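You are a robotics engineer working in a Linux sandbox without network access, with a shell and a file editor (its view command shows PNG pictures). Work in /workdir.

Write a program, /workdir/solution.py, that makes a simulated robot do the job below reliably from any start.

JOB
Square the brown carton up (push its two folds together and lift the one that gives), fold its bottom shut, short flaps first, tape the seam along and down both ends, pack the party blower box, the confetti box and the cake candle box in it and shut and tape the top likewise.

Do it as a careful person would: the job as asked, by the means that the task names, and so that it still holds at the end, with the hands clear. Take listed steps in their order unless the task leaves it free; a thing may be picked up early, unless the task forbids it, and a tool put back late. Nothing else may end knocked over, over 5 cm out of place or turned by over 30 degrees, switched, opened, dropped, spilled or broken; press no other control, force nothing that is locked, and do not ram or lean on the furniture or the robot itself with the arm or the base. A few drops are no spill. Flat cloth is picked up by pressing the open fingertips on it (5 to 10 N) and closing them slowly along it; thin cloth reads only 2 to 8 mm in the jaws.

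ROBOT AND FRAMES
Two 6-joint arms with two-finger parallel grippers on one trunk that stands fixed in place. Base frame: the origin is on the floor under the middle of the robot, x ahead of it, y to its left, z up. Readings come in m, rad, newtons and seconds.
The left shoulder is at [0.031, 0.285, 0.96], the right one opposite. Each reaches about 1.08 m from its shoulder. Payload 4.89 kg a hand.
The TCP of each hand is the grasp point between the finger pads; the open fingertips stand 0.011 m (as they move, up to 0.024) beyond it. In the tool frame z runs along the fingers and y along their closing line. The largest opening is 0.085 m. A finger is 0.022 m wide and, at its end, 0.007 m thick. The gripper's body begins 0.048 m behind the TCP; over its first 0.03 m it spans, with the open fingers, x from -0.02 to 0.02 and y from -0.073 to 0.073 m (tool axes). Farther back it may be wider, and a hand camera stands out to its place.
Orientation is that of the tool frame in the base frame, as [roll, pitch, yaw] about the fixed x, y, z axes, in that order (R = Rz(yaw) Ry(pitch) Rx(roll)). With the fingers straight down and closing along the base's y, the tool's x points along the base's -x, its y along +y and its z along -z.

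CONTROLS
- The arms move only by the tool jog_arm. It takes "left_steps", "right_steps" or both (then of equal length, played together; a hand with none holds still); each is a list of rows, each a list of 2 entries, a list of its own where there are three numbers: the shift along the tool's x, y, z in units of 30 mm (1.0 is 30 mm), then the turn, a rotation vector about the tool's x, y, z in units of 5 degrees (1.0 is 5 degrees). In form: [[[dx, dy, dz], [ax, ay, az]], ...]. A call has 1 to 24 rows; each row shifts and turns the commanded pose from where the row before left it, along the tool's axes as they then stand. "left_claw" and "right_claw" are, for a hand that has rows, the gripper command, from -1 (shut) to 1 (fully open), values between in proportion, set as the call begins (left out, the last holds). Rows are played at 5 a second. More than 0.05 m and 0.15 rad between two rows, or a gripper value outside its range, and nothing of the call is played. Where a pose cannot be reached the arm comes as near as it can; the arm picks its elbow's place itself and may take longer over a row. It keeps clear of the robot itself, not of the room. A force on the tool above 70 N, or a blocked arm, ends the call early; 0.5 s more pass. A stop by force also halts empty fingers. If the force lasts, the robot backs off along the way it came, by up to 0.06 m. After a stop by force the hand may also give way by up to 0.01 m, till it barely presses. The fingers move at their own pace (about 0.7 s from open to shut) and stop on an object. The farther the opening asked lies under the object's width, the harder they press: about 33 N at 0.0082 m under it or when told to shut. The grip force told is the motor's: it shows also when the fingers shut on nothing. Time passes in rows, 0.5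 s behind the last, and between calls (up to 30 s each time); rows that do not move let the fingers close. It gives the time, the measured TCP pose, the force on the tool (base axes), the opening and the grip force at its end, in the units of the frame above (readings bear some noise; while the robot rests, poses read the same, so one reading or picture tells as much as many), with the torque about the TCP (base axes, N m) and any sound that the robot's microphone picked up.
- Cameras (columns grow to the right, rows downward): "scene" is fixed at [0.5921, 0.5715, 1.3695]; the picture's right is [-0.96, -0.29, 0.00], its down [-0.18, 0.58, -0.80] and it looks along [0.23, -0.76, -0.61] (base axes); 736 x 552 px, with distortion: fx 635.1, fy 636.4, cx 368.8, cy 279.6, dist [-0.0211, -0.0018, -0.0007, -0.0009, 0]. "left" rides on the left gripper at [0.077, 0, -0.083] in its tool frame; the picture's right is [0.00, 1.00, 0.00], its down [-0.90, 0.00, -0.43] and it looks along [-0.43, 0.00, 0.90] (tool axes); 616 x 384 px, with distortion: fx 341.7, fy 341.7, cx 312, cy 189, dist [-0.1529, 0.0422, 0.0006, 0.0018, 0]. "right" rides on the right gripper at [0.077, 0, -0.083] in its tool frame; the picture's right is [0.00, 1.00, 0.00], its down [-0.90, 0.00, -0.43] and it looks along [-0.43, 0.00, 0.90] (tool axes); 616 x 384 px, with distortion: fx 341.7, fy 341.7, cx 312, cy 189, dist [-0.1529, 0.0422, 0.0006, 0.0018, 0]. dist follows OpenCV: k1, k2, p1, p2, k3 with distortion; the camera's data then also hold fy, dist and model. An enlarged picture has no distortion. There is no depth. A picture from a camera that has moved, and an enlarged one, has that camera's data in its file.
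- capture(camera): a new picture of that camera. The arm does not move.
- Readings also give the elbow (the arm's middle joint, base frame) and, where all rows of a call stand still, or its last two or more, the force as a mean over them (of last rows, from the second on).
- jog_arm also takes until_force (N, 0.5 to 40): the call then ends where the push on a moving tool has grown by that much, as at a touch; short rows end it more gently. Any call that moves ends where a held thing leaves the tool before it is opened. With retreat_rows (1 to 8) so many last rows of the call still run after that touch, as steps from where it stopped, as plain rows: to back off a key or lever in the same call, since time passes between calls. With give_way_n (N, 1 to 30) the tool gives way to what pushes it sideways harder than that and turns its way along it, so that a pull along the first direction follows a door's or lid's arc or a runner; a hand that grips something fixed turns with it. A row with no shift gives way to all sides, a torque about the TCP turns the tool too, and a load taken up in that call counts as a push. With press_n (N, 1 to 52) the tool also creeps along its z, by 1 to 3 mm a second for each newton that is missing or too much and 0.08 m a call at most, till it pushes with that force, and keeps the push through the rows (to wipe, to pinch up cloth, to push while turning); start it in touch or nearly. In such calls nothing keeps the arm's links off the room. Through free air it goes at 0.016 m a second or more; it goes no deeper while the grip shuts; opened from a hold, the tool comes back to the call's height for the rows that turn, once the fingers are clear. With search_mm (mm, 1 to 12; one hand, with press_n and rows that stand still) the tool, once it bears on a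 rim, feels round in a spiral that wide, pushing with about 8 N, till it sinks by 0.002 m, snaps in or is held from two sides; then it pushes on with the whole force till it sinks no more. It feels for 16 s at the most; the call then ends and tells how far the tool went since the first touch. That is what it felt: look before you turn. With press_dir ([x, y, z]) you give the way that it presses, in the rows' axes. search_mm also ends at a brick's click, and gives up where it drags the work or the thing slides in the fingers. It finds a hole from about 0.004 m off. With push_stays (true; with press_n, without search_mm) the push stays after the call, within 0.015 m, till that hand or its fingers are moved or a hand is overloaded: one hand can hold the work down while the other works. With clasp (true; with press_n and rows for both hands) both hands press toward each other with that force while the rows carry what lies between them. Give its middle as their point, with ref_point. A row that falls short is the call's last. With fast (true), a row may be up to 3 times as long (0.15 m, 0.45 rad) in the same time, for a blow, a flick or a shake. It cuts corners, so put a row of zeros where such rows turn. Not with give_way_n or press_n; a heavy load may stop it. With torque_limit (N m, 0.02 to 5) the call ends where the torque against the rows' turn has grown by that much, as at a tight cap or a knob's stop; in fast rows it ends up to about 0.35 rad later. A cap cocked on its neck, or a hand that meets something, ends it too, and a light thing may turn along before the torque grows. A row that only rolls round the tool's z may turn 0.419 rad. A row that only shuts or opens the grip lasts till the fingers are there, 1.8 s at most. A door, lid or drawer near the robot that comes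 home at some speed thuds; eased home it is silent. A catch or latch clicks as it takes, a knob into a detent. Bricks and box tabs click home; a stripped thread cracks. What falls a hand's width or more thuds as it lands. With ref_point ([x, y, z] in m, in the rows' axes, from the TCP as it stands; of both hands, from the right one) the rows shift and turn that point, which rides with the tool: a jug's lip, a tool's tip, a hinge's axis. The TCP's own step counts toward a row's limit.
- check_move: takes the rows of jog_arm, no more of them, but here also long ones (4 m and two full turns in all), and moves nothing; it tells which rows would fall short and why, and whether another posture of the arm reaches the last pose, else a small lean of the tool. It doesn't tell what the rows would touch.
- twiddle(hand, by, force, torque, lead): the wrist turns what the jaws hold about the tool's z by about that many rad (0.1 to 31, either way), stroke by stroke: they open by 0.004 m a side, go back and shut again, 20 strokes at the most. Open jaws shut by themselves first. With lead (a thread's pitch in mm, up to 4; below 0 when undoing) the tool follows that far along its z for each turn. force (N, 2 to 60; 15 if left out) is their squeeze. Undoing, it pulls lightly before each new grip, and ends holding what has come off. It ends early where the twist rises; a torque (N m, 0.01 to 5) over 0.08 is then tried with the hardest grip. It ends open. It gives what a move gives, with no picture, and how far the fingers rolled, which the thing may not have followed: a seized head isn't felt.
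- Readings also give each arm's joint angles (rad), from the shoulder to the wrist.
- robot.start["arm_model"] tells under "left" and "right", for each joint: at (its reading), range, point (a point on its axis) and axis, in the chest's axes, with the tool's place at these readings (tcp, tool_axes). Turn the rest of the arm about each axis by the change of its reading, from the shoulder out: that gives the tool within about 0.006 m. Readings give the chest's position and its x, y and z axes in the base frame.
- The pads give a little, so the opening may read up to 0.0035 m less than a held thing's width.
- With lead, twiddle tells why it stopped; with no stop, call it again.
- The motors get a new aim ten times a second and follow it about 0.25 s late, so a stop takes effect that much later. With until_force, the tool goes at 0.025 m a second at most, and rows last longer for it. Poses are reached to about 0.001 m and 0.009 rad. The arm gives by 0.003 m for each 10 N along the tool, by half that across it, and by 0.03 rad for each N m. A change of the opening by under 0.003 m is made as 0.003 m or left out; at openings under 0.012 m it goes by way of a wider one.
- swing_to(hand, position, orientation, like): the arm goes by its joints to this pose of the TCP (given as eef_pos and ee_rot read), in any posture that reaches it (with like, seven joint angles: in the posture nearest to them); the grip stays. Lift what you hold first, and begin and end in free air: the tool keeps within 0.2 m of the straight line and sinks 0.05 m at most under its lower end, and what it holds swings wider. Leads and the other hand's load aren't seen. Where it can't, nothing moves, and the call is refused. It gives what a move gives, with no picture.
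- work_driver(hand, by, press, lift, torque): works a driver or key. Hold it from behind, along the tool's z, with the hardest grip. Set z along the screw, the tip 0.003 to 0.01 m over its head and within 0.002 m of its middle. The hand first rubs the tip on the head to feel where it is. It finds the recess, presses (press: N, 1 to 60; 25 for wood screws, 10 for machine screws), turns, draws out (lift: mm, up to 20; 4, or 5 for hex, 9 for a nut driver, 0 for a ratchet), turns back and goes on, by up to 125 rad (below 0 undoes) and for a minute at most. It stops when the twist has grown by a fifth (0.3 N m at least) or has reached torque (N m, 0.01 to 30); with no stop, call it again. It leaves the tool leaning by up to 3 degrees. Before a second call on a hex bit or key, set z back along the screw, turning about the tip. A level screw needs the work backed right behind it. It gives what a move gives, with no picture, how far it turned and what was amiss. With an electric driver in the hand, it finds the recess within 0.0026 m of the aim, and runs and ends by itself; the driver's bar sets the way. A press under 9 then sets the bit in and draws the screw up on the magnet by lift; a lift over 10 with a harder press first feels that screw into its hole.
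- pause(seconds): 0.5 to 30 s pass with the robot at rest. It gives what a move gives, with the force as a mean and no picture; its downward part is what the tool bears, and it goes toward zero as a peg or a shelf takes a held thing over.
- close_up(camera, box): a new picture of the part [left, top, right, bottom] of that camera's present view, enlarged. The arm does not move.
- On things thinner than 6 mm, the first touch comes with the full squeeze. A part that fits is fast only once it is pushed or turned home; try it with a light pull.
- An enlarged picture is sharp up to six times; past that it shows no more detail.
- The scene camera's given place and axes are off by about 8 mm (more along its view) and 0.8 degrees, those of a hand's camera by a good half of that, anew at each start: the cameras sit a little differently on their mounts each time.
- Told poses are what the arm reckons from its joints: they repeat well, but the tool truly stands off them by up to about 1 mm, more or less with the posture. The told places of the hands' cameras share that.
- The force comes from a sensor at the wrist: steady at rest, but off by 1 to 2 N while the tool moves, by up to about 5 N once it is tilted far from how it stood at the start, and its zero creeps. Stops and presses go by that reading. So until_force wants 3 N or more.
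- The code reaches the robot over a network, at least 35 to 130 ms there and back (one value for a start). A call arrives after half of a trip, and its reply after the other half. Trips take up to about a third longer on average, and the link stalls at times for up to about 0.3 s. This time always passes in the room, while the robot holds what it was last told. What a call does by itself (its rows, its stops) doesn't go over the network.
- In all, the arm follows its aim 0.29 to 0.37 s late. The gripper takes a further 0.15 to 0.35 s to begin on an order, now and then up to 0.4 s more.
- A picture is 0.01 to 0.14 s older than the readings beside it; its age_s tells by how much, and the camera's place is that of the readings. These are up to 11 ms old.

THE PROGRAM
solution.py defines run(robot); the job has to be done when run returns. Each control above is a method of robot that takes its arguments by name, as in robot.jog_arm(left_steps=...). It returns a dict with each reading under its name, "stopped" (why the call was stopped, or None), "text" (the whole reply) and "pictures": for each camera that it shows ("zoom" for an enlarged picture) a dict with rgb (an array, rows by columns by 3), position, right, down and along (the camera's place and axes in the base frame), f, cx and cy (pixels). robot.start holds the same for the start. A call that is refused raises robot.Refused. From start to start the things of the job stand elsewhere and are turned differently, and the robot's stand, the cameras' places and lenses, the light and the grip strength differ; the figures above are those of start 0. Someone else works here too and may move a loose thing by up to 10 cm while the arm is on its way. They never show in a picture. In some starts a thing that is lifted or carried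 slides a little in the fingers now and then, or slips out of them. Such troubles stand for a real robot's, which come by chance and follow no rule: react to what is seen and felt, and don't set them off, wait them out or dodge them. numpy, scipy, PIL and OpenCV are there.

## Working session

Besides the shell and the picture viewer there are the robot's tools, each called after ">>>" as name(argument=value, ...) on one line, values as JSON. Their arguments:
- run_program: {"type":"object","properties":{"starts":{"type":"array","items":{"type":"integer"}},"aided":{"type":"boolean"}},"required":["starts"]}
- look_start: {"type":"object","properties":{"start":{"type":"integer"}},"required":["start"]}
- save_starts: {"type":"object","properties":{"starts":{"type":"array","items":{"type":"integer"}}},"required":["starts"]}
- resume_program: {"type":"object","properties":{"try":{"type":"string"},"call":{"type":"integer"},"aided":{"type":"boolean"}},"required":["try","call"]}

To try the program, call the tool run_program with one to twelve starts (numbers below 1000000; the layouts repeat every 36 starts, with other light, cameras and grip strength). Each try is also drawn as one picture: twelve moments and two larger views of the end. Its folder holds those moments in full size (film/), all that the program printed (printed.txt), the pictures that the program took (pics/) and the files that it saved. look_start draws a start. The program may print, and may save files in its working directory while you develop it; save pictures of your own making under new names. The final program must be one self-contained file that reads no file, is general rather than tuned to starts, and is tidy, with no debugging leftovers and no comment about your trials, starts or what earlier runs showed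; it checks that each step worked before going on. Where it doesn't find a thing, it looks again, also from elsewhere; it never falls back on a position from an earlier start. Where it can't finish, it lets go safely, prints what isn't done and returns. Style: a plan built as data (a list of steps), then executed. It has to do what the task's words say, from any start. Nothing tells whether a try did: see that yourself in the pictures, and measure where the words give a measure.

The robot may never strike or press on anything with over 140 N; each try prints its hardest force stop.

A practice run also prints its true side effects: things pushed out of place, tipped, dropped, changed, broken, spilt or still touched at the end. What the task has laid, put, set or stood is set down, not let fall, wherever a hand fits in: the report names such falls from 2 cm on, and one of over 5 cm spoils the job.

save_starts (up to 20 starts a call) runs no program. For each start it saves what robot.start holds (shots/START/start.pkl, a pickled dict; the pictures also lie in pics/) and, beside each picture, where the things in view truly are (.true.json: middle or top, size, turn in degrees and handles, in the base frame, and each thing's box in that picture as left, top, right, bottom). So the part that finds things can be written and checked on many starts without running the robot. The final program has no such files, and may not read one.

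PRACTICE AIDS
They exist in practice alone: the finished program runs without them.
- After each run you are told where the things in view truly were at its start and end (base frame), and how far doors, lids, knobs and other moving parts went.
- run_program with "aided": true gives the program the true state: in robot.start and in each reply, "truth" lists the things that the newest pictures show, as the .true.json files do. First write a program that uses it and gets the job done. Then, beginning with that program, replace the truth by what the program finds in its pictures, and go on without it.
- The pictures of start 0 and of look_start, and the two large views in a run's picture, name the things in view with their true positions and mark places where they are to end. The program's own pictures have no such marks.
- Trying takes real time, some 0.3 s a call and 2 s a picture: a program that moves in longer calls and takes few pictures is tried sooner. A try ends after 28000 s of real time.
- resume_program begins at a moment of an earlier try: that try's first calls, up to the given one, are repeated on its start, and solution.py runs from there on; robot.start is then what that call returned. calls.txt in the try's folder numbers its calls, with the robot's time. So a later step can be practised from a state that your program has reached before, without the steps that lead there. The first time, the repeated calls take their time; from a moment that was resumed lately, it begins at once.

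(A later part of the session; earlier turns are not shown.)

```bash
cd /workdir; cat src/a_geo.py src/b_motion.py src/c_world.py
```

```text
"""Square up a flat carton, close and tape its bottom, pack three boxes, close and tape its top.

Poses are 4 x 4 matrices in the base frame, lengths are in metres and angles in degrees.
"""
import re
from collections import Counter, namedtuple
from copy import copy
from dataclasses import dataclass, replace
from functools import partial
from itertools import product

import cv2
import numpy as np
from scipy.optimize import least_squares
from scipy.spatial.transform import Rotation

HANDS = ("left", "right")
UP = np.array([0.0, 0.0, 1.0])
TABLE = 0.74


class Trouble(Exception):
    """A move or a step did not come out as it should."""


# ---------------------------------------------------------------- geometry

def sin(angle):
    return np.sin(np.radians(angle))


def cos(angle):
    return np.cos(np.radians(angle))


def unit(vector):
    vector = np.asarray(vector, float)
    return vector / np.linalg.norm(vector, axis=-1, keepdims=True)


def wrap(angle, period=360.0):
    return (angle + period / 2) % period - period / 2


def pose_of(point=(0, 0, 0), axes=np.eye(3)):
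    pose = np.eye(4)
    pose[:3, :3], pose[:3, 3] = axes, point
    return pose


def shift(x=0.0, y=0.0, z=0.0):
    return pose_of((x, y, z))


def turn(x=0.0, y=0.0, z=0.0):
    """The turn by a rotation vector."""
    return pose_of(axes=cv2.Rodrigues(np.radians([x, y, z]).astype(float))[0])


def flat_pose(x, y, heading, z=TABLE):
    return shift(x, y, z) @ turn(z=heading)


def heading_of(pose):
    return np.degrees(np.arctan2(pose[1, 0], pose[0, 0]))


def place_of(pose):
    return pose[0, 3], pose[1, 3], heading_of(pose)


def inverse(pose):
    return pose_of(-pose[:3, :3].T @ pose[:3, 3], pose[:3, :3].T)


def apply(pose, points):
    return np.asarray(points, float) @ pose[:3, :3].T + pose[:3, 3]


def aim(point, along, side, tip=0.0):
    """The tool pose with its fingers along one way, its camera to one side and, so far ahead, this point."""
    z = unit(along)
    x = unit(np.asarray(side, float) - z * np.dot(side, z))
    return pose_of(np.asarray(point, float) - tip * z, np.column_stack([x, np.cross(z, x), z]))


def turn_between(a, b):
    return Rotation.from_matrix(a[:3, :3].T @ b[:3, :3]).as_rotvec(degrees=True)


def apart(a, b):
    """Distance and angle between two poses."""
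    return np.linalg.norm(a[:3, 3] - b[:3, 3]), np.linalg.norm(turn_between(a, b))


def blend(a, b, share):
    return shift(*(b[:3, 3] - a[:3, 3]) * share) @ a @ turn(*turn_between(a, b) * share)


Block = namedtuple("Block", "pose half")


def distance_to(block, points):
    """Signed distance of points from a block."""
    over = np.abs(apply(inverse(block.pose), points)) - block.half
    return np.linalg.norm(np.maximum(over, 0), axis=-1) + np.minimum(over.max(axis=-1), 0)


def footprint(block):
    """Points round a block's outline, just over the table."""
    side = np.linspace(-1, 1, 13)
    ring = [(a, b, 0) for a, b in product(side, side) if max(abs(a), abs(b)) == 1]
    return apply(block.pose, np.array(ring) * block.half) * [1, 1, 0] + UP * (TABLE + 0.005)


def gap_between(a, b):
    return min(distance_to(a, footprint(b)).min(), distance_to(b, footprint(a)).min())


# ---------------------------------------------------------------- kinematics

SHOULDER = np.array([0.06, -0.42, 0.96])
UPPER_ARM, FOREARM, WRIST_SIDE, WRIST_OUT, HAND = 0.425, 0.392, 0.134, 0.1, 0.242
JOINT_LOW = np.array([-2.9, -1.6, 0.22, -1.1, 0.25, -3.02])
JOINT_HIGH = np.array([2.9, 1.9, 2.8, 4.7, 2.89, 3.02])
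MIRROR = {"left": np.diag([1.0, -1.0, 1.0, 1.0]), "right": np.eye(4)}


def other_than(hand):
    return HANDS[1 - HANDS.index(hand)]


def fingertip(opening):
    """How far the fingertips stand beyond the TCP."""
    return 0.024 - 0.013 * (opening / 0.085) ** 2


def joints_for(hand, pose):
    """The six joint angles (rad) of a tool pose, or None where it is out of reach."""
    tool = MIRROR[hand] @ pose @ MIRROR[hand]
    x_tool, z_tool = tool[:3, 0], tool[:3, 2]
    wrist = tool[:3, 3] - HAND * z_tool - SHOULDER
    radius = np.hypot(wrist[0], wrist[1])
    if radius < 0.25:
        return None
    pan = np.arctan2(wrist[1], wrist[0]) - np.arcsin(WRIST_SIDE / radius)
    out, side = np.array([np.cos(pan), np.sin(pan), 0]), np.array([-np.sin(pan), np.cos(pan), 0])
    pitch = np.arctan2(-z_tool @ out, -z_tool[2])
    link = np.cos(pitch) * out - np.sin(pitch) * UP
    far, high = (wrist - WRIST_OUT * link) @ out, (wrist - WRIST_OUT * link)[2]
    bend = (far ** 2 + high ** 2 - UPPER_ARM ** 2 - FOREARM ** 2) / (2 * UPPER_ARM * FOREARM)
    if abs(bend) > 1:
        return None
    elbow = np.arccos(bend)
    lift = np.arctan2(far, high) - np.arctan2(FOREARM * np.sin(elbow), UPPER_ARM + FOREARM * bend)
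    roll = np.arctan2(np.cross(-link, x_tool) @ z_tool, -link @ x_tool)
    angles = np.array([pan, lift, elbow, lift + elbow - pitch, np.arccos(np.clip(z_tool @ side, -1, 1)), roll])
    return angles if np.all((angles > JOINT_LOW) & (angles < JOINT_HIGH)) else None


def arm_at(hand, angles):
    """The tool pose at these joint angles and the points along the arm from the shoulder to the wrist."""
    pan, lift, elbow, nod, swing, roll = angles
    out, side = np.array([np.cos(pan), np.sin(pan), 0]), np.array([-np.sin(pan), np.cos(pan), 0])
    pitch = lift + elbow - nod
    upper = SHOULDER + UPPER_ARM * (np.sin(lift) * out + np.cos(lift) * UP)
    fore = upper + FOREARM * (np.sin(lift + elbow) * out + np.cos(lift + elbow) * UP)
    link = np.cos(pitch) * out - np.sin(pitch) * UP
    wrist = fore + WRIST_SIDE * side + WRIST_OUT * link
    z_tool = -(np.sin(pitch) * out + np.cos(pitch) * UP) * np.sin(swing) + side * np.cos(swing)
    x_tool = -link * np.cos(roll) - np.cross(z_tool, link) * np.sin(roll)
    tool = aim(wrist + HAND * z_tool, z_tool, x_tool)
    points = [SHOULDER + WRIST_SIDE * side, upper + WRIST_SIDE * side, upper, fore, fore + WRIST_SIDE * side, wrist]
    return MIRROR[hand] @ tool @ MIRROR[hand], apply(MIRROR[hand], points)


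def reaches(hand, poses):
    """Whether the arm can follow these poses without a leap of its joints."""
    angles = [joints_for(hand, pose) for pose in poses]
    return all(q is not None for q in angles) and all(np.abs(a - b).max() < 2 for a, b in zip(angles, angles[1:]))


def balls(start, end, radius, count):
    return np.column_stack([np.linspace(start, end, count), np.full(count, radius)])


def gripper_balls(opening):
    """Balls (x, y, z, radius) that fill the gripper and its camera, in the tool frame."""
    tip, knuckle = fingertip(opening), 0.042 + 0.013 * min(1, opening / 0.05)
    parts = [balls((0, 0, -0.26), (0, 0, -0.11), 0.04, 6), balls((-0.04, 0, -0.11), (0.085, 0, -0.098), 0.018, 6)]
    for way in (1, -1):
        parts.append(balls((0, way * 0.02, -0.08), (0, way * knuckle, -0.062), 0.019, 3))
        parts.append(balls((0, way * (opening / 2 + 0.012), tip - 0.045), (0, way * (opening / 2 + 0.004), tip - 0.009), 0.009, 3))
    return np.vstack(parts)


def arm_balls(hand, angles, carried):
    """Balls that fill the arm and what it carries, in the base frame."""
    tool, points = arm_at(hand, angles)
    links = zip(points, points[1:], (0.055, 0.058, 0.04, 0.042, 0.042), (7, 3, 9, 4, 3))
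    return np.vstack([balls(*link) for link in links] + [np.column_stack([apply(tool, carried[:, :3]), carried[:, 3]])])


def gap_of_balls(a, b):
    return (np.linalg.norm(a[:, None, :3] - b[None, :, :3], axis=2) - a[:, None, 3] - b[None, :, 3]).min()


# ---------------------------------------------------------------- motion

REST = {"left": aim((0.48, 0.30, 1.12), -UP, (-1, 0, 0)), "right": aim((0.48, -0.50, 1.12), -UP, (-1, 0, 0))}


def rows_along(poses):
    return [[((inverse(a) @ b)[:3, 3] / 0.03).tolist(), (turn_between(a, b) / 5).tolist()] for a, b in zip(poses, poses[1:])]


class Arms:
    """Both arms: paths of poses, moves through free air, pushes and grips."""

    def __init__(self, robot, obstacles):
        self.robot, self.obstacles, self.reading = robot, obstacles, robot.start
        self.aimed = {hand: self.pose(hand) for hand in HANDS}
        self.holding = {}
        self.load = {hand: np.zeros((0, 4)) for hand in HANDS}

    def pose(self, hand):
        return pose_of(self.reading[hand + "_eef_pos"], Rotation.from_euler("xyz", self.reading[hand + "_ee_rot"]).as_matrix())

    def force(self, hand):
        return np.array(self.reading[hand + "_wrist_force"], float)

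    def opening(self, hand):
        return self.reading[hand + "_grip_width"]

    def joints(self, hand):
        return np.array(self.reading[hand + "_joint angles"], float)[[0, 1, 3, 4, 5, 6]]

    def carried(self, hand):
        return np.vstack([gripper_balls(self.opening(hand)), self.load[hand]])

    def forget_aims(self):
        self.aimed = {hand: self.pose(hand) for hand in HANDS}

    def follow(self, step=0.03, swing=7.0, rest=0, grips=None, until=None, **paths):
        """Takes the hands through their poses, side by side. Returns whether a touch ended it."""
        paths = {hand: path if isinstance(path, list) else [path] for hand, path in paths.items()}
        dense = {hand: [self.aimed[hand]] for hand in paths}
        for goals in zip(*paths.values()):
            spans = np.array([apart(dense[hand][-1], goal) for hand, goal in zip(paths, goals)]) / (step, swing)
            count = max(1, int(np.ceil(spans.max() - 1e-6)))
            for hand, goal in zip(paths, goals):
                start = dense[hand][-1]
                dense[hand] += [blend(start, goal, (k + 1) / count) for k in range(count)]
        ahead = {hand: poses[1:] + [poses[-1]] * rest for hand, poses in dense.items()}
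        options = {hand + "_claw": float(np.clip(width / 0.0425 - 1, -1, 1)) for hand, width in (grips or {}).items()}
        if until:
            options["until_force"] = until
        while any(ahead.values()):
            played = self.play({hand: poses[:24] for hand, poses in ahead.items()}, options)
            if played is None:
                return True
            ahead = {hand: poses[played:] for hand, poses in ahead.items()}
        return False

    def play(self, paths, options):
        """One call of the robot. Returns how many rows are done with, or None after a touch."""
        rows = {hand + "_steps": rows_along([self.aimed[hand]] + poses) for hand, poses in paths.items()}
        try:
            self.reading = self.robot.jog_arm(**rows, **options)
        except self.robot.Refused as refusal:
            raise Trouble(f"a move was refused: {refusal}") from refusal
        stop = self.reading["stopped"]
        left = re.search(r"row (\d+) \((\w+) hand\): the held thing left", stop or "")
        for hand, (what, least) in list(self.holding.items()):
            if self.opening(hand) < least or (left and left[2] == hand):
                self.note_empty(hand)
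                raise Trouble(f"{what} has slipped out of the fingers")
        if not stop and "short" not in self.reading["text"]:
            self.aimed.update({hand: poses[-1] for hand, poses in paths.items()})
            return len(next(iter(paths.values())))
        self.forget_aims()
        if stop and "as much as was asked" in stop:
            return None
        if left:
            return max(1, int(left[1]) - 2)
        raise Trouble(f"a move ended early: {stop or 'out of reach'}")

    def approach(self, newtons=12, **paths):
        """Goes the last stretch toward a thing, ready to stop."""
        if self.follow(step=0.02, until=newtons, **paths):
            raise Trouble("a hand has met something on its way in")

    def nudge(self, step=0.03, **shifts):
        self.follow(step=step, **{hand: shift(*way) @ self.aimed[hand] for hand, way in shifts.items()})

    def grip(self, **widths):
        self.follow(rest=4, grips=widths, **{hand: self.aimed[hand] for hand in widths})

    def take(self, hand, width, least, most, what):
        """Closes the fingers to that width and checks that the thing is between them."""
        self.grip(**{hand: width})
        found = self.opening(hand)
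        if not least < found < most:
            self.grip(**{hand: found + 0.025})
            raise Trouble(f"{what} was not between the fingers, which read {found:.3f} m")
        self.holding[hand] = (what, least)

    def note_empty(self, hand):
        self.holding.pop(hand, None)
        self.load[hand] = np.zeros((0, 4))

    def release(self, hand, width):
        self.note_empty(hand)
        self.grip(**{hand: width})

    def push(self, newtons, within, give=0.0004, zero=None, **ways):
        """Advances hands along their ways till each bears with that force; give is in m per newton."""
        zero = zero or {hand: self.force(hand) for hand in ways}
        gone = dict.fromkeys(ways, 0.0)
        while max(gone.values()) < within:
            lack = {hand: newtons + (self.force(hand) - zero[hand]) @ way for hand, way in ways.items()}
            if max(lack.values()) < 0.15 * newtons:
                return
            strides = {hand: float(np.clip(lack[hand] * give, 0, 0.007)) for hand in ways}
            self.follow(step=0.004, rest=1, **{hand: shift(*way * strides[hand]) @ self.aimed[hand] for hand, way in ways.items()})
            gone = {hand: gone[hand] + strides[hand] for hand in ways}
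        raise Trouble("a push met nothing")

    def gaps(self, hand, postures):
        """The least gaps between the arm in these postures and the room, and between it and the other arm."""
        other = other_than(hand)
        beside, carried = arm_balls(other, self.joints(other), self.carried(other)), self.carried(hand)
        own = np.vstack([arm_balls(hand, angles, carried) for angles in postures])
        room = min((distance_to(block, own[:, :3]) - own[:, 3]).min() for block in self.obstacles())
        return room, gap_of_balls(own, beside) - 0.01

    def fits(self, hand, pose, gap=0.02):
        angles = joints_for(hand, pose)
        return angles is not None and min(self.gaps(hand, [angles])) > gap

    def allowed(self, hand, postures):
        """Whether the robot itself finds the arm clear of the other one along this way."""
        picks = np.unique(np.linspace(0, len(postures) - 1, 24).round().astype(int))
        rows = rows_along([self.aimed[hand]] + [arm_at(hand, postures[pick])[0] for pick in picks])
        try:
            return "short" not in self.robot.check_move(**{hand + "_steps": rows})["text"]
        except self.robot.Refused:
            return False

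    def way_to(self, hand, goal):
        """Joint angles along a clear way: the straight one, or else a higher one or one by the arm's own side."""
        start, end = self.joints(hand), joints_for(hand, goal)
        if end is None:
            raise Trouble(f"the {hand} hand cannot reach where it has to go")
        wanted = min(0.035, min(self.gaps(hand, [start, end])) - 0.004)
        middle = REST[hand][:3, 3] + (0.05, 0, 0.1)

        def raised(pose, lift, share):
            return joints_for(hand, shift(*lift * UP + share * (middle - pose[:3, 3])) @ pose)

        tight, detours = [], ((0, 0), (0.06, 0), (0.12, 0.15), (0.15, 0.4), (0, 0.4), (0.1, 0.8))
        for a, b in sorted(product(range(len(detours)), repeat=2), key=sum):
            stops = [start, raised(self.pose(hand), *detours[a]) if a else start, raised(goal, *detours[b]), end]
            if any(stop is None for stop in stops):
                continue
            way = np.vstack([np.linspace(p, q, 2 + int(np.abs(q - p).max() / 0.1))[1:] for p, q in zip(stops, stops[1:])])
            room, between = self.gaps(hand, way)
            if min(room, between) < wanted:
                tight.append((min(room, between), between, way))
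            elif between > 0.1 or self.allowed(hand, way):
                return way
        for gap, between, way in sorted(tight, key=lambda found: -found[0])[:6]:
            if gap > min(wanted, 0.0) and (between > 0.1 or self.allowed(hand, way)):
                return way
        raise Trouble(f"the {hand} hand has no clear way")

    def travel(self, hand, goal, grip=None):
        """Goes through free air by the joints."""
        poses, kept = [arm_at(hand, angles)[0] for angles in self.way_to(hand, goal)], [self.aimed[hand]]
        for pose, after in zip(poses, poses[1:]):
            far, angle = apart(kept[-1], after)
            if far > 0.04 or angle > 8:
                kept.append(pose)
        self.follow(step=0.045, swing=8.3, grips=None if grip is None else {hand: grip}, **{hand: kept[1:] + [goal]})

    def back_off(self, hand):
        """Draws the hand back along its fingers and then up, till it is clear of the things."""
        way = [self.pose(hand)]
        for stride in [-0.02 * way[0][:3, 2]] * 2 + [0.03 * UP] * 8:
            here, further = joints_for(hand, way[-1]), shift(*stride) @ way[-1]
            if here is None or self.gaps(hand, [here])[0] > 0.02 or joints_for(hand, further) is None:
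                break
            way.append(further)
        self.follow(step=0.02, **{hand: way})

    def retire(self, *hands):
        for hand in hands:
            if apart(self.aimed[hand], REST[hand])[0] > 0.01:
                self.travel(hand, REST[hand])


# ---------------------------------------------------------------- the things

LONG, SHORT, WALL, FLAP, CARD = 0.223, 0.153, 0.101, 0.076, 0.0035
FRONT, LEFT, BACK, RIGHT = range(4)
BOXES = {"party blower box": (0.12, 0.05, 0.035), "confetti box": (0.08, 0.052, 0.032),
         "cake candle box": (0.09, 0.045, 0.024)}
BOARD = (0.17, 0.28, 0.011)

# The tape gun's frame lies in its roller, with x from the handle to the roller and y toward the roll.
GUN_HEIGHT, ROLLER = 0.029, 0.012
GUN_MIDDLE, GUN_HOLD = np.array([-0.13, 0.05, 0]), shift(-0.195, 0.033)
GUN_GRIP = GUN_HOLD @ turn(y=-45) @ turn(x=180)
GUN_BALLS = np.vstack([balls((-0.28, 0.033, 0), (-0.16, 0.033, 0), 0.018, 5), balls((-0.06, 0.02, 0), (-0.005, 0.005, 0), 0.03, 3),
                       [(-0.1035, 0.059, 0, 0.058)]])


@dataclass(frozen=True)
class Carton:
    """The carton as a tube of four walls, with the flaps of the end that is being worked on.

    Its frame lies on the table under its middle, with y along the long walls. Standing, the end that
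    is worked on is on top; lying, it points along -x and the back wall is the roof.
    """
    x: float
    y: float
    heading: float
    corner: float = 2.0
    flaps: tuple = (0.0, 0.0, 0.0, 0.0)
    lying: bool = True
    sealed: bool = False

    @property
    def frame(self):
        return flat_pose(self.x, self.y, self.heading)

    @property
    def half_depth(self):
        return SHORT / 2 * sin(self.corner)

    @property
    def skew(self):
        """How far the front wall's middle lies to the left of the carton's."""
        return SHORT / 2 * cos(self.corner)

    @property
    def middle(self):
        return self.half_depth + CARD / 2 if self.lying else WALL / 2 + (CARD if self.sealed else FLAP)

    @property
    def rim(self):
        return self.middle + WALL / 2

    @property
    def body(self):
        """The frame in the middle of the tube, with z out of the end that is worked on."""
        return self.frame @ shift(z=self.middle) @ turn(y=-90 * self.lying)

    @property
    def block(self):
        ahead = WALL / 2 + FLAP * max(0.0, cos(min(np.abs(self.flaps))))
        behind = WALL / 2 + (CARD if self.sealed else FLAP)
        flare = FLAP * max(0.0, sin(-min(self.flaps)))
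        half = np.array([self.half_depth + CARD + flare, LONG / 2 + abs(self.skew), (ahead + behind) / 2])
        return Block(self.body @ shift(z=(ahead - behind) / 2), half)

    def plates(self):
        """The walls and the flaps as thin blocks: x along the rim, y out of the carton, z away from the hinge."""
        plates, depth, skew = [], self.half_depth, self.skew
        walls = (((-depth, skew), 90, LONG), ((0, LONG / 2), self.corner - 90, SHORT),
                 ((depth, -skew), -90, LONG), ((0, -LONG / 2), self.corner + 90, SHORT))
        for ((x, y), heading, width), fold in zip(walls, self.flaps):
            wall, hinge = self.body @ shift(x, y) @ turn(z=heading), WALL / 2 - (CARD if width == SHORT else 0)
            plates.append(Block(wall, np.array([width / 2, CARD / 2, hinge])))
            flap = np.array([width / 2 - (0.004 if width == SHORT else 0.002), CARD / 2, FLAP / 2])
            plates.append(Block(wall @ shift(z=hinge) @ turn(x=fold) @ shift(z=FLAP / 2), flap))
            plates.append(Block(wall @ shift(z=-hinge) @ turn(x=180 - 90 * self.sealed) @ shift(z=FLAP / 2), flap))
        return plates

    def at(self, frame, **changes):
        return replace(self, x=frame[0, 3], y=frame[1, 3], heading=heading_of(frame), **changes)


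def gun_blocks(gun):
    return [Block(gun @ shift(-0.075, 0.05), np.array([0.088, 0.0625, GUN_HEIGHT])),
            Block(gun @ shift(-0.225, 0.033), np.array([0.07, 0.014, 0.018]))]


def box_block(name, pose):
    return Block(pose, np.array(BOXES[name]) / 2)


def as_it_lies(name, pose):
    """The level frame of a box that lies flat or on its side, with its length, width and height in that frame."""
    length, width, height = BOXES[name]
    return (pose, length, width, height) if pose[2, 2] > 0.7 else (pose @ turn(x=-90), length, height, width)


class World:
    """Where the things were last seen."""

    def __init__(self):
        self.edge = self.board = self.gun = self.gun_home = self.carton = None
        self.other_states = []
        self.boxes = {}
        self.packed = []
        self.held = set()

    @property
    def stack(self):
        """How high the packed boxes stand over the table."""
        return CARD + 0.001 + sum(BOXES[name][2] for name in self.packed)

    def in_carton(self, pose):
        return self.carton.sealed and bool(np.all(np.abs(apply(inverse(self.carton.frame), pose[:3, 3])[:2]) < (SHORT / 2, LONG / 2)))

    def floor_under(self, pose):
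        """How high over the table a box rests at that place."""
        if self.in_carton(pose):
            return self.stack if abs(apply(inverse(self.carton.frame), pose[:3, 3])[1]) < 0.035 else CARD
        return BOARD[2] * np.all(np.abs(apply(inverse(self.board), pose[:3, 3])[:2]) < np.array(BOARD[:2]) / 2)

    def left_things(self):
        blocks = [box_block(name, pose) for name, pose in self.boxes.items() if name not in self.held]
        return blocks + ([] if self.board is None else [Block(self.board, np.array(BOARD) / 2)])

    def right_things(self):
        return [] if self.gun is None or "gun" in self.held else gun_blocks(self.gun)

    def obstacles(self):
        """The table, the strip behind the work where other things stand, the robot's stand and the things of the job."""
        edge = self.edge or 0.5
        blocks = [Block(shift(edge + 0.4, 0, TABLE - 0.05), np.array([0.4, 1.0, 0.05])),
                  Block(shift(max(edge, 0.57) + 0.62, 0, TABLE + 0.1), np.array([0.2, 0.6, 0.1])),
                  Block(shift(0.02, 0, 0.4), np.array([0.19, 0.56, 0.41]))]
        if self.carton is not None and "carton" not in self.held:
            blocks.append(self.carton.block)
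        return blocks + self.left_things() + self.right_things()
```

```bash
cd /workdir; cat src/d_vision.py
```

```text
# ---------------------------------------------------------------- seeing

CORNERS = np.array(list(product((-1.0, 1.0), repeat=3)))
TINTS = {"party blower box": (181, 11, 0.4, 0.55), "confetti box": (-83, 11, 0.4, 0.55), "cake candle box": (36, 5, 0.15, 0.25),
         "tape": (-58, 16, 0.58, 0.72)}


def ramp(value, low, high):
    return np.clip((value - low) / (high - low), 0, 1)


def corners_of(block):
    return apply(block.pose, CORNERS * block.half)


def sample(image, pixels):
    """An image's values at (column, row) places, given as an array of rows by columns by 2."""
    return cv2.remap(image, pixels.astype(np.float32), None, cv2.INTER_LINEAR)


# How far a hand camera sits off its told place (m, degrees), and a matrix that weighs changes of that.
Mount = namedtuple("Mount", "error weight")
TOLD_MOUNT = Mount(np.zeros(6), np.diag(1 / np.array([0.004] * 3 + [0.45] * 3)))


class View:
    """A picture without its distortion. Its colours are told by hue, strength and light, with the table as the gauge."""

    def __init__(self, picture):
        self.told = self.pose = pose_of(picture["position"], np.column_stack([picture[axis] for axis in ("right", "down", "along")]))
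        lens = np.array([[picture["f"], 0, picture["cx"]], [0, picture.get("fy", picture["f"]), picture["cy"]], [0, 0, 1]])
        self.focal, self.centre = 0.92 * picture["f"], lens[:2, 2]
        wider = np.array([[self.focal, 0, self.centre[0]], [0, self.focal, self.centre[1]], [0, 0, 1]])
        layers = np.dstack([picture["rgb"], np.ones(picture["rgb"].shape[:2])]).astype(np.float32)
        layers = cv2.undistort(layers, lens, np.array(picture.get("dist", np.zeros(5)), float), None, wider)
        self.rgb = cv2.GaussianBlur(layers[..., :3], (0, 0), 0.7)
        red, green, blue = np.log(self.rgb + 4).transpose(2, 0, 1)
        u, v = red - green, blue - green
        mint = (u < -0.08) & (u > -0.4) & (np.abs(v) < 0.2) & (green > 4.3)
        gauge = (np.median(u[mint]), np.median(v[mint]), np.percentile(green[mint], 75)) if mint.mean() > 0.03 else (-0.19, -0.05, 5.2)
        u, v = u - gauge[0] - 0.19, v - gauge[1] - 0.05
        self.hue, self.strength, self.light = np.degrees(np.arctan2(v, u)), np.hypot(u, v), green - gauge[2]
        black = ramp(self.light, -1.0, -1.3) * ramp(self.strength, 0.25, 0.15)
        self.telling = cv2.erode(np.float32(layers[..., 3] > 0.99), np.ones((5, 5))) * (1 - black)

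    def remounted(self, error):
        """The same picture for a camera that sits off its told place by that much."""
        view = copy(self)
        view.pose = self.told @ shift(*error[:3]) @ turn(*error[3:])
        return view

    def pixels(self, points):
        local = apply(inverse(self.pose), points)
        return local[..., :2] / np.maximum(local[..., 2:], 0.01) * self.focal + self.centre

    def on_level(self, pixels, height, frame=np.eye(4)):
        """Where the rays through these pixels meet that height of a frame."""
        pose = inverse(frame) @ self.pose
        rays = np.insert((np.asarray(pixels) - self.centre) / self.focal, 2, 1, axis=-1) @ pose[:3, :3].T
        return pose[:3, 3] + rays * (height - pose[2, 3]) / np.minimum(rays[..., 2:], -1e-3)

    def cover(self, solids):
        """The mask of the picture that these convex solids, each given by its corners, would fill."""
        mask = np.zeros(self.hue.shape, np.uint8)
        pixels = np.clip(self.pixels(np.vstack(solids)) * 8, -30000, 30000).astype(np.int32)
        for part in np.split(pixels, np.cumsum([len(solid) for solid in solids])[:-1]):
            cv2.fillConvexPoly(mask, cv2.convexHull(part), 1, shift=3)
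        return mask

    def tinted(self, hue, width, weak, strong):
        return ramp(np.abs(wrap(self.hue - hue)), 1.4 * width, width) * ramp(self.strength, weak, strong)

    def colour(self, name):
        """How much each pixel has the colour of that thing, from 0 to 1."""
        if name == "table":
            return self.tinted(-162, 22, 0.08, 0.13) * ramp(self.strength, 0.5, 0.38)
        if name == "board":
            return self.tinted(-62, 18, 0.12, 0.17) * ramp(self.strength, 0.42, 0.34) * ramp(self.light, -0.7, -0.5)
        if name == "carton":
            return self.tinted(-55, 22, 0.2, 0.3) * (1 - ramp(self.strength, 0.42, 0.33) * ramp(self.light, -0.5, -0.35))
        if name == "gun":
            return np.maximum(self.colour("tape"), self.tinted(-4, 14, 0.3, 0.5))
        return self.tinted(*TINTS[name])

    def evidence(self, name):
        """Maps that are 1 where a pixel speaks for that thing, -1 against it and 0 where it tells nothing; a box's second is for its label."""
        own = self.colour(name)
        if name in BOXES:
            table = self.colour("table") * ramp(self.light, 0.15, 0.05)
            against = np.maximum.reduce([self.colour(other) for other in ("board", "carton", *BOXES) if other != name] + [table])
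        else:
            against = np.maximum(self.colour("table"), 0.15) if name == "board" else 1.0
        body = np.float32((own - (1 - own) * against) * self.telling)
        return [body, -body - np.float32(0.5 * own)] if name in BOXES else [body]


def blobs(views, name, height, most=3):
    """Where the largest patches of a thing's colour lie, taken to be at that height."""
    places = []
    for view in views:
        mask = cv2.morphologyEx(np.uint8(view.colour(name) * view.telling > 0.5), cv2.MORPH_CLOSE, np.ones((9, 9)))
        _, _, stats, centres = cv2.connectedComponentsWithStats(mask)
        largest = [k for k in 1 + np.argsort(-stats[1:, cv2.CC_STAT_AREA])[:most] if stats[k, cv2.CC_STAT_AREA] > 60]
        places += [view.on_level(centres[k], height)[:2] for k in largest]
    return places


Fit = namedtuple("Fit", "thing score match")


HUB, HANDLE_FRONT = np.array([-0.1035, 0.059, 0.024]), -0.162
SOLIDS = {"gun": [CORNERS * (0.066, 0.011, 0.018) + (-0.229, 0.033, 0),
                  np.array([HUB + (0.0535 * cos(angle), 0.0535 * sin(angle), z) for angle in range(0, 360, 12) for z in (0, -0.048)])],
          "board": [CORNERS * BOARD / 2]}


def solids_of(name, thing):
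    """For each map of a thing's evidence, the convex solids that should cover it."""
    if name == "carton":
        return [[corners_of(plate) for plate in thing.plates()]]
    if name in BOXES:
        body, label = corners_of(box_block(name, thing)), apply(thing, CORNERS * BOXES[name] * (0.42, 0.23, 0.23))
        return [[body], [label * (1, 1, 0) + UP * body[:, 2].max()]]
    return [[apply(thing, solid) for solid in SOLIDS[name]]]


def fit_shape(views, name, placed, starts, steps, tries=3):
    """Climbs from the best starts to the values for which the thing, as placed(values) has it, covers the most evidence.

    The match is the share of its picture that has its colour, in the second best view or the only one.
    """
    maps = [view.evidence(name) for view in views]

    def tally(values, views=views, maps=maps):
        shape = solids_of(name, placed(values))
        masks = [(image, view.cover(solids)) for view, layers in zip(views, maps) for image, solids in zip(layers, shape)]
        return sum(cv2.mean(image, mask)[0] * cv2.countNonZero(mask) for image, mask in masks)

    def climb(values):
        best, scale = tally(values), 1.0
        while scale > 0.04:
            before = best
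            for step in np.vstack([np.diag(steps), -np.diag(steps)]) * scale:
                while (score := tally(values + step)) > best:
                    values, best = values + step, score
            scale *= 0.5 if best == before else 1.0
        matches = [tally(values, [view], [[np.maximum(layers[0], 0)]]) / max(400.0, tally(values, [view], [[view.telling]]))
                   for view, layers in zip(views, maps)]
        return Fit(placed(values), best, sorted(matches)[-2:][0])
    starts = sorted(np.array(starts, float), key=lambda values: -tally(values))
    return max((climb(values) for values in starts[:tries]), key=lambda fit: fit.score, default=Fit(None, 0.0, 0.0))


def steepness(view, pixels, normals, reach):
    """Along lines through the pixels, in half pixels: their places, and how fast the colour changes there."""
    lines = pixels[:, None] + np.arange(-reach, reach + 0.1, 0.5)[:, None] * normals[:, None]
    return lines, np.linalg.norm(sample(view.rgb, lines + 0.7 * normals[:, None]) - sample(view.rgb, lines - 0.7 * normals[:, None]), axis=2)


def outline_marks(view, plates, reach):
    """Points on the carton's outline as (plate, place in it), with their normals and where the picture has that edge."""
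    marks, normals = [], []
    for index, plate in enumerate(plates):
        seen = view.pixels(corners_of(plate))
        hull = cv2.convexHull(np.float32(seen), returnPoints=False).ravel()
        for a, b in zip(hull, np.roll(hull, -1)):
            side = seen[b] - seen[a]
            for share in np.arange(4, np.hypot(*side) - 4, 4) / np.hypot(*side):
                marks.append((index, *(CORNERS[a] + share * (CORNERS[b] - CORNERS[a])) * plate.half))
                normals.append(unit((side[1], -side[0])))
    marks, normals = np.array(marks), np.array(normals)
    lines, steep = steepness(view, view.pixels(marked_points(plates, marks)), normals, reach)
    brown, beside = np.float32(view.colour("carton")), 2.5 * normals[:, None]
    step = sample(brown, lines - beside) - sample(brown, lines + beside)
    rows, best = np.arange(len(marks)), np.argmax(steep * ramp(step, 0.3, 0.7), axis=1)
    around = np.clip(best[:, None] + np.arange(-2, 3), 0, steep.shape[1] - 1)
    pull = steep[rows[:, None], around] - steep[rows[:, None], around].min(axis=1, keepdims=True) + 1e-6
    edges = np.einsum("nk,nkd->nd", pull / pull.sum(axis=1, keepdims=True), lines[rows[:, None], around])
    outside = lines[:, [steep.shape[1] // 2]] + beside
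    bare = sample(view.cover([corners_of(plate) for plate in plates]), outside)[:, 0] == 0
    told = sample(np.float32(view.telling), outside + beside)[:, 0] > 0.8
    good = bare & told & (step[rows, best] > 0.6)
    return marks[good], normals[good], edges[good], np.sum(bare & told)


def marked_points(plates, marks):
    poses = np.array([plate.pose for plate in plates])[marks[:, 0].astype(int)]
    return np.einsum("nij,nj->ni", poses[:, :3, :3], marks[:, 1:]) + poses[:, :3, 3]


def fit_outline(views, carton, mount):
    """Fits the carton's outline and with it the camera's mount. Returns both and the share of the outline that shows."""
    first = np.array([carton.x, carton.y, carton.heading, carton.corner, *carton.flaps])
    slack = np.array([0.02, 0.02, 5, 5 if carton.corner > 10 else 0.1, 2, 2, 2, 2])

    def shaped(values):
        return replace(carton, x=values[0], y=values[1], heading=values[2], corner=values[3], flaps=tuple(values[4:8]))

    def misses(values):
        plates = shaped(values).plates()
        return np.concatenate([np.sum((view.remounted(values[8:]).pixels(marked_points(plates, marks)) - edges) * normals, axis=1)
                               for view, (marks, normals, edges, _) in zip(views, found)])

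    def residuals(values):
        miss = misses(values)
        soft = np.sign(miss) * np.sqrt(np.log1p((miss / 0.8) ** 2)) * 0.5
        return np.concatenate([soft, (values[:8] - first) / slack, mount.weight @ (values[8:] - mount.error)])
    values = np.concatenate([first, mount.error])
    for reach in (9, 5, 3):
        found = [outline_marks(view.remounted(values[8:]), shaped(values).plates(), reach) for view in views]
        result = least_squares(residuals, values, x_scale=np.concatenate([slack, [0.004] * 3, [0.45] * 3]), ftol=1e-4)
        values = result.x
    spread = np.linalg.inv(result.jac.T @ result.jac)[8:, 8:]
    share = np.sum(np.abs(misses(values)) < 1.5) / max(100, sum(marks[3] for marks in found))
    return shaped(values), Mount(values[8:], np.linalg.cholesky(np.linalg.inv(spread)).T), share


def hidden(view, points, blocks):
    """Which points lie behind one of the blocks."""
    behind = np.zeros(len(points), bool)
    for block in blocks:
        eye, way = apply(inverse(block.pose), view.pose[:3, 3]), (points - view.pose[:3, 3]) @ block.pose[:3, :3] + 1e-9
        a, b = (-block.half - eye) / way, (block.half - eye) / way
        enter = np.minimum(a, b).max(axis=1)
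        behind |= (enter < np.maximum(a, b).min(axis=1)) & (enter < 0.99)
    return behind


def fit_flaps(views, carton):
    """Tries each flap at all folds, for the one where its free edge shows and the card's colour is covered best."""
    maps = [view.evidence("carton")[0] for view in views]

    def folded(wall, fold):
        return replace(carton, flaps=carton.flaps[:wall] + (fold,) + carton.flaps[wall + 1:])

    def score(wall, fold):
        plates = folded(wall, fold).plates()
        solids, flap = [corners_of(plate) for plate in plates], plates.pop(3 * wall + 1)
        edge = apply(flap.pose, np.linspace((-0.9, 0, 1), (0.9, 0, 1), 24) * flap.half)
        total = -0.04 * abs(fold - carton.flaps[wall])
        for view, image in zip(views, maps):
            pixels = view.pixels(edge)
            normals = np.tile(unit((pixels[-1] - pixels[0])[::-1] * (1, -1)), (len(edge), 1))
            lines, steep = steepness(view, pixels, normals, 2)
            contrast = (steep / (sample(view.rgb, lines).mean(axis=2) + 15)).max(axis=1)
            total += np.sum(np.clip(contrast / 0.15 - 1, -1, 1)[~hidden(view, edge, plates)]) + np.sum(image * view.cover(solids)) / 60
        return total
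    for wall, folds in ((FRONT, range(-60, 92, 3)), (BACK, range(-60, 92, 3)), (LEFT, range(-21, 130, 3)), (RIGHT, range(-21, 130, 3))):
        carton = folded(wall, max([carton.flaps[wall], *map(float, folds)], key=lambda fold: score(wall, fold)))
    return carton


def find_carton(views, guess, mount, starts):
    """The carton near the guess or one of these (x, y, heading), as fit_outline gives it."""
    def shaped(values):
        return replace(guess, x=values[0], y=values[1], heading=values[2], corner=float(np.clip(values[3], 2, 178)))
    starts = [(guess.x + x, guess.y + y, guess.heading) for x, y in product((0, -0.06, 0.06), repeat=2)] + list(starts)
    carton = fit_shape(views, "carton", shaped, [(*start, guess.corner) for start in starts], (0.012, 0.012, 5, 6), tries=2).thing
    if not carton.lying and min(carton.flaps) < 80:
        carton = fit_flaps(views, carton)
    return fit_outline(views, carton, mount)


def find_edge(views):
    """The x of the table's near edge."""
    xs, ys = np.arange(0.4, 0.8, 0.0025), np.arange(-0.5, 0.2, 0.01)
    grid = np.stack([*np.meshgrid(xs, ys), np.full((len(ys), len(xs)), TABLE)], axis=-1)
    votes = sum(sample(np.float32((2 * np.maximum(view.colour("table"), view.colour("carton")) - 1) * view.telling), view.pixels(grid)) for view in views)
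    return xs[np.argmin(np.cumsum(np.sign(votes).sum(axis=0)))]


def find_resting(views, name, rests, places):
    """The best fit of a thing that lies in one of these rests near one of these (x, y, heading)."""
    fits = [fit_shape(views, name, lambda values: flat_pose(*values) @ rest, places, (0.008, 0.008, 6)) for rest in rests]
    return max(fits, key=lambda fit: fit.score)


def all_ways(places, period=180):
    return [(x, y, heading) for x, y in places for heading in range(0, period, 20)]


def box_rests(name, floor):
    """A box flat and on its side, at that height over the table."""
    return [shift(z=floor + BOXES[name][2] / 2), shift(z=floor + BOXES[name][1] / 2) @ turn(x=90)]


# Flat, upside down, on its edge with the roll down and with the roll up.
GUN_RESTS = [shift(z=height) @ turn(y=nod) @ turn(x=roll) @ shift(*-GUN_MIDDLE)
             for height, nod, roll in ((GUN_HEIGHT, 0, 0), (GUN_HEIGHT, 0, 180), (0.0526, -20.7, -90), (0.047, -6.6, 90))]


def box_slide(view, name, tool, in_hand):
    """How far a held box lies along its length from where it was gripped."""
    fit = fit_shape([view], name, lambda values: tool @ in_hand @ shift(values[0], 0, values[1]) @ turn(y=values[2]),
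                    [(x, 0, nod) for x, nod in product(np.arange(-0.03, 0.031, 0.01), (0, -8, 8))], (0.003, 0.003, 2))
    return (inverse(tool @ in_hand) @ fit.thing)[0, 3] if fit.match > 0.3 else 0.0


def gun_marks(view, gun):
    """Pixels on the dark ring round the held gun's hub, and on the front of its handle."""
    spokes = view.pixels(apply(gun, [HUB + np.outer(np.linspace(0.024, 0.052, 200), (cos(angle), sin(angle), 0)) for angle in range(90, 271, 10)]))
    light = cv2.GaussianBlur(sample(view.rgb.sum(axis=2), spokes), (41, 1), 5)
    lines = view.pixels(apply(gun, [np.linspace((-0.185, y, 0.018), (-0.145, y, 0.018), 200) for y in (0.03, 0.033, 0.036)]))
    red = sample(np.float32(view.tinted(-4, 14, 0.3, 0.5)), lines)
    return (spokes[np.arange(len(spokes)), light.argmin(axis=1)], lines[np.arange(len(lines)), np.cumsum(red - 0.5, axis=1).argmax(axis=1)])


def gun_gauge(view, gun, marks):
    """What these marks measure on a gun in that pose: the ring's radii and where the handle ends."""
    ring, front = (view.on_level(pixels, height, gun) for pixels, height in zip(marks, (HUB[2], 0.018)))
    return np.concatenate([np.linalg.norm(ring - HUB, axis=1), front[:, 0]])


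def slid_gun(view, tool, in_hand, gauge, slack=(0.006, 0.006, 5)):
    """The gun in the tool frame after a slide between the pads, for which it measures that gauge, and how far it misses."""
    def slid(values):
        return shift(values[0], 0, values[1]) @ turn(y=values[2]) @ in_hand

    def residuals(values):
        return np.concatenate([(gun_gauge(view, tool @ slid(values), marks) - gauge) / 0.0004, values / slack])
    values = np.zeros(3)
    for _ in range(3):
        marks = gun_marks(view, tool @ slid(values))
        values = least_squares(residuals, values, x_scale=slack, loss="soft_l1").x
    return slid(values), 0.0004 * np.median(np.abs(residuals(values)))


def tape_gaps(views, carton):
    """The parts of the seam, and of the walls under its ends, on which none of these views shows tape."""
    top, end = carton.rim + CARD / 2, LONG / 2 + CARD / 2
    parts = {f"stretch {k + 1} of the seam": (np.linspace((0, y - 0.015, top), (0, y + 0.015, top), 9), UP) for k, y in enumerate((-0.08, -0.04, 0, 0.04, 0.08))}
    for name, way in (("the left end", 1), ("the right end", -1)):
        parts[name] = (np.linspace((0, way * end, top - 0.014), (0, way * end, top - 0.034), 9), (0, way, 0))

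    def shows(view, line, normal):
        strips = apply(carton.frame, [line + (x, 0, 0) for x in (-0.007, 0.007, -0.052, 0.052)])
        if unit(view.pose[:3, 3] - strips.mean(axis=(0, 1))) @ carton.frame[:3, :3] @ normal < 0.3:
            return False
        strength, light = (np.median(sample(image, view.pixels(strips)), axis=1) for image in (view.strength, view.light))
        return np.all((strength[:2] > strength[2:].min() + 0.2) | (light[:2] > light[2:].max() + 0.25))
    return [name for name, part in parts.items() if not any(shows(view, *part) for view in views)]
```

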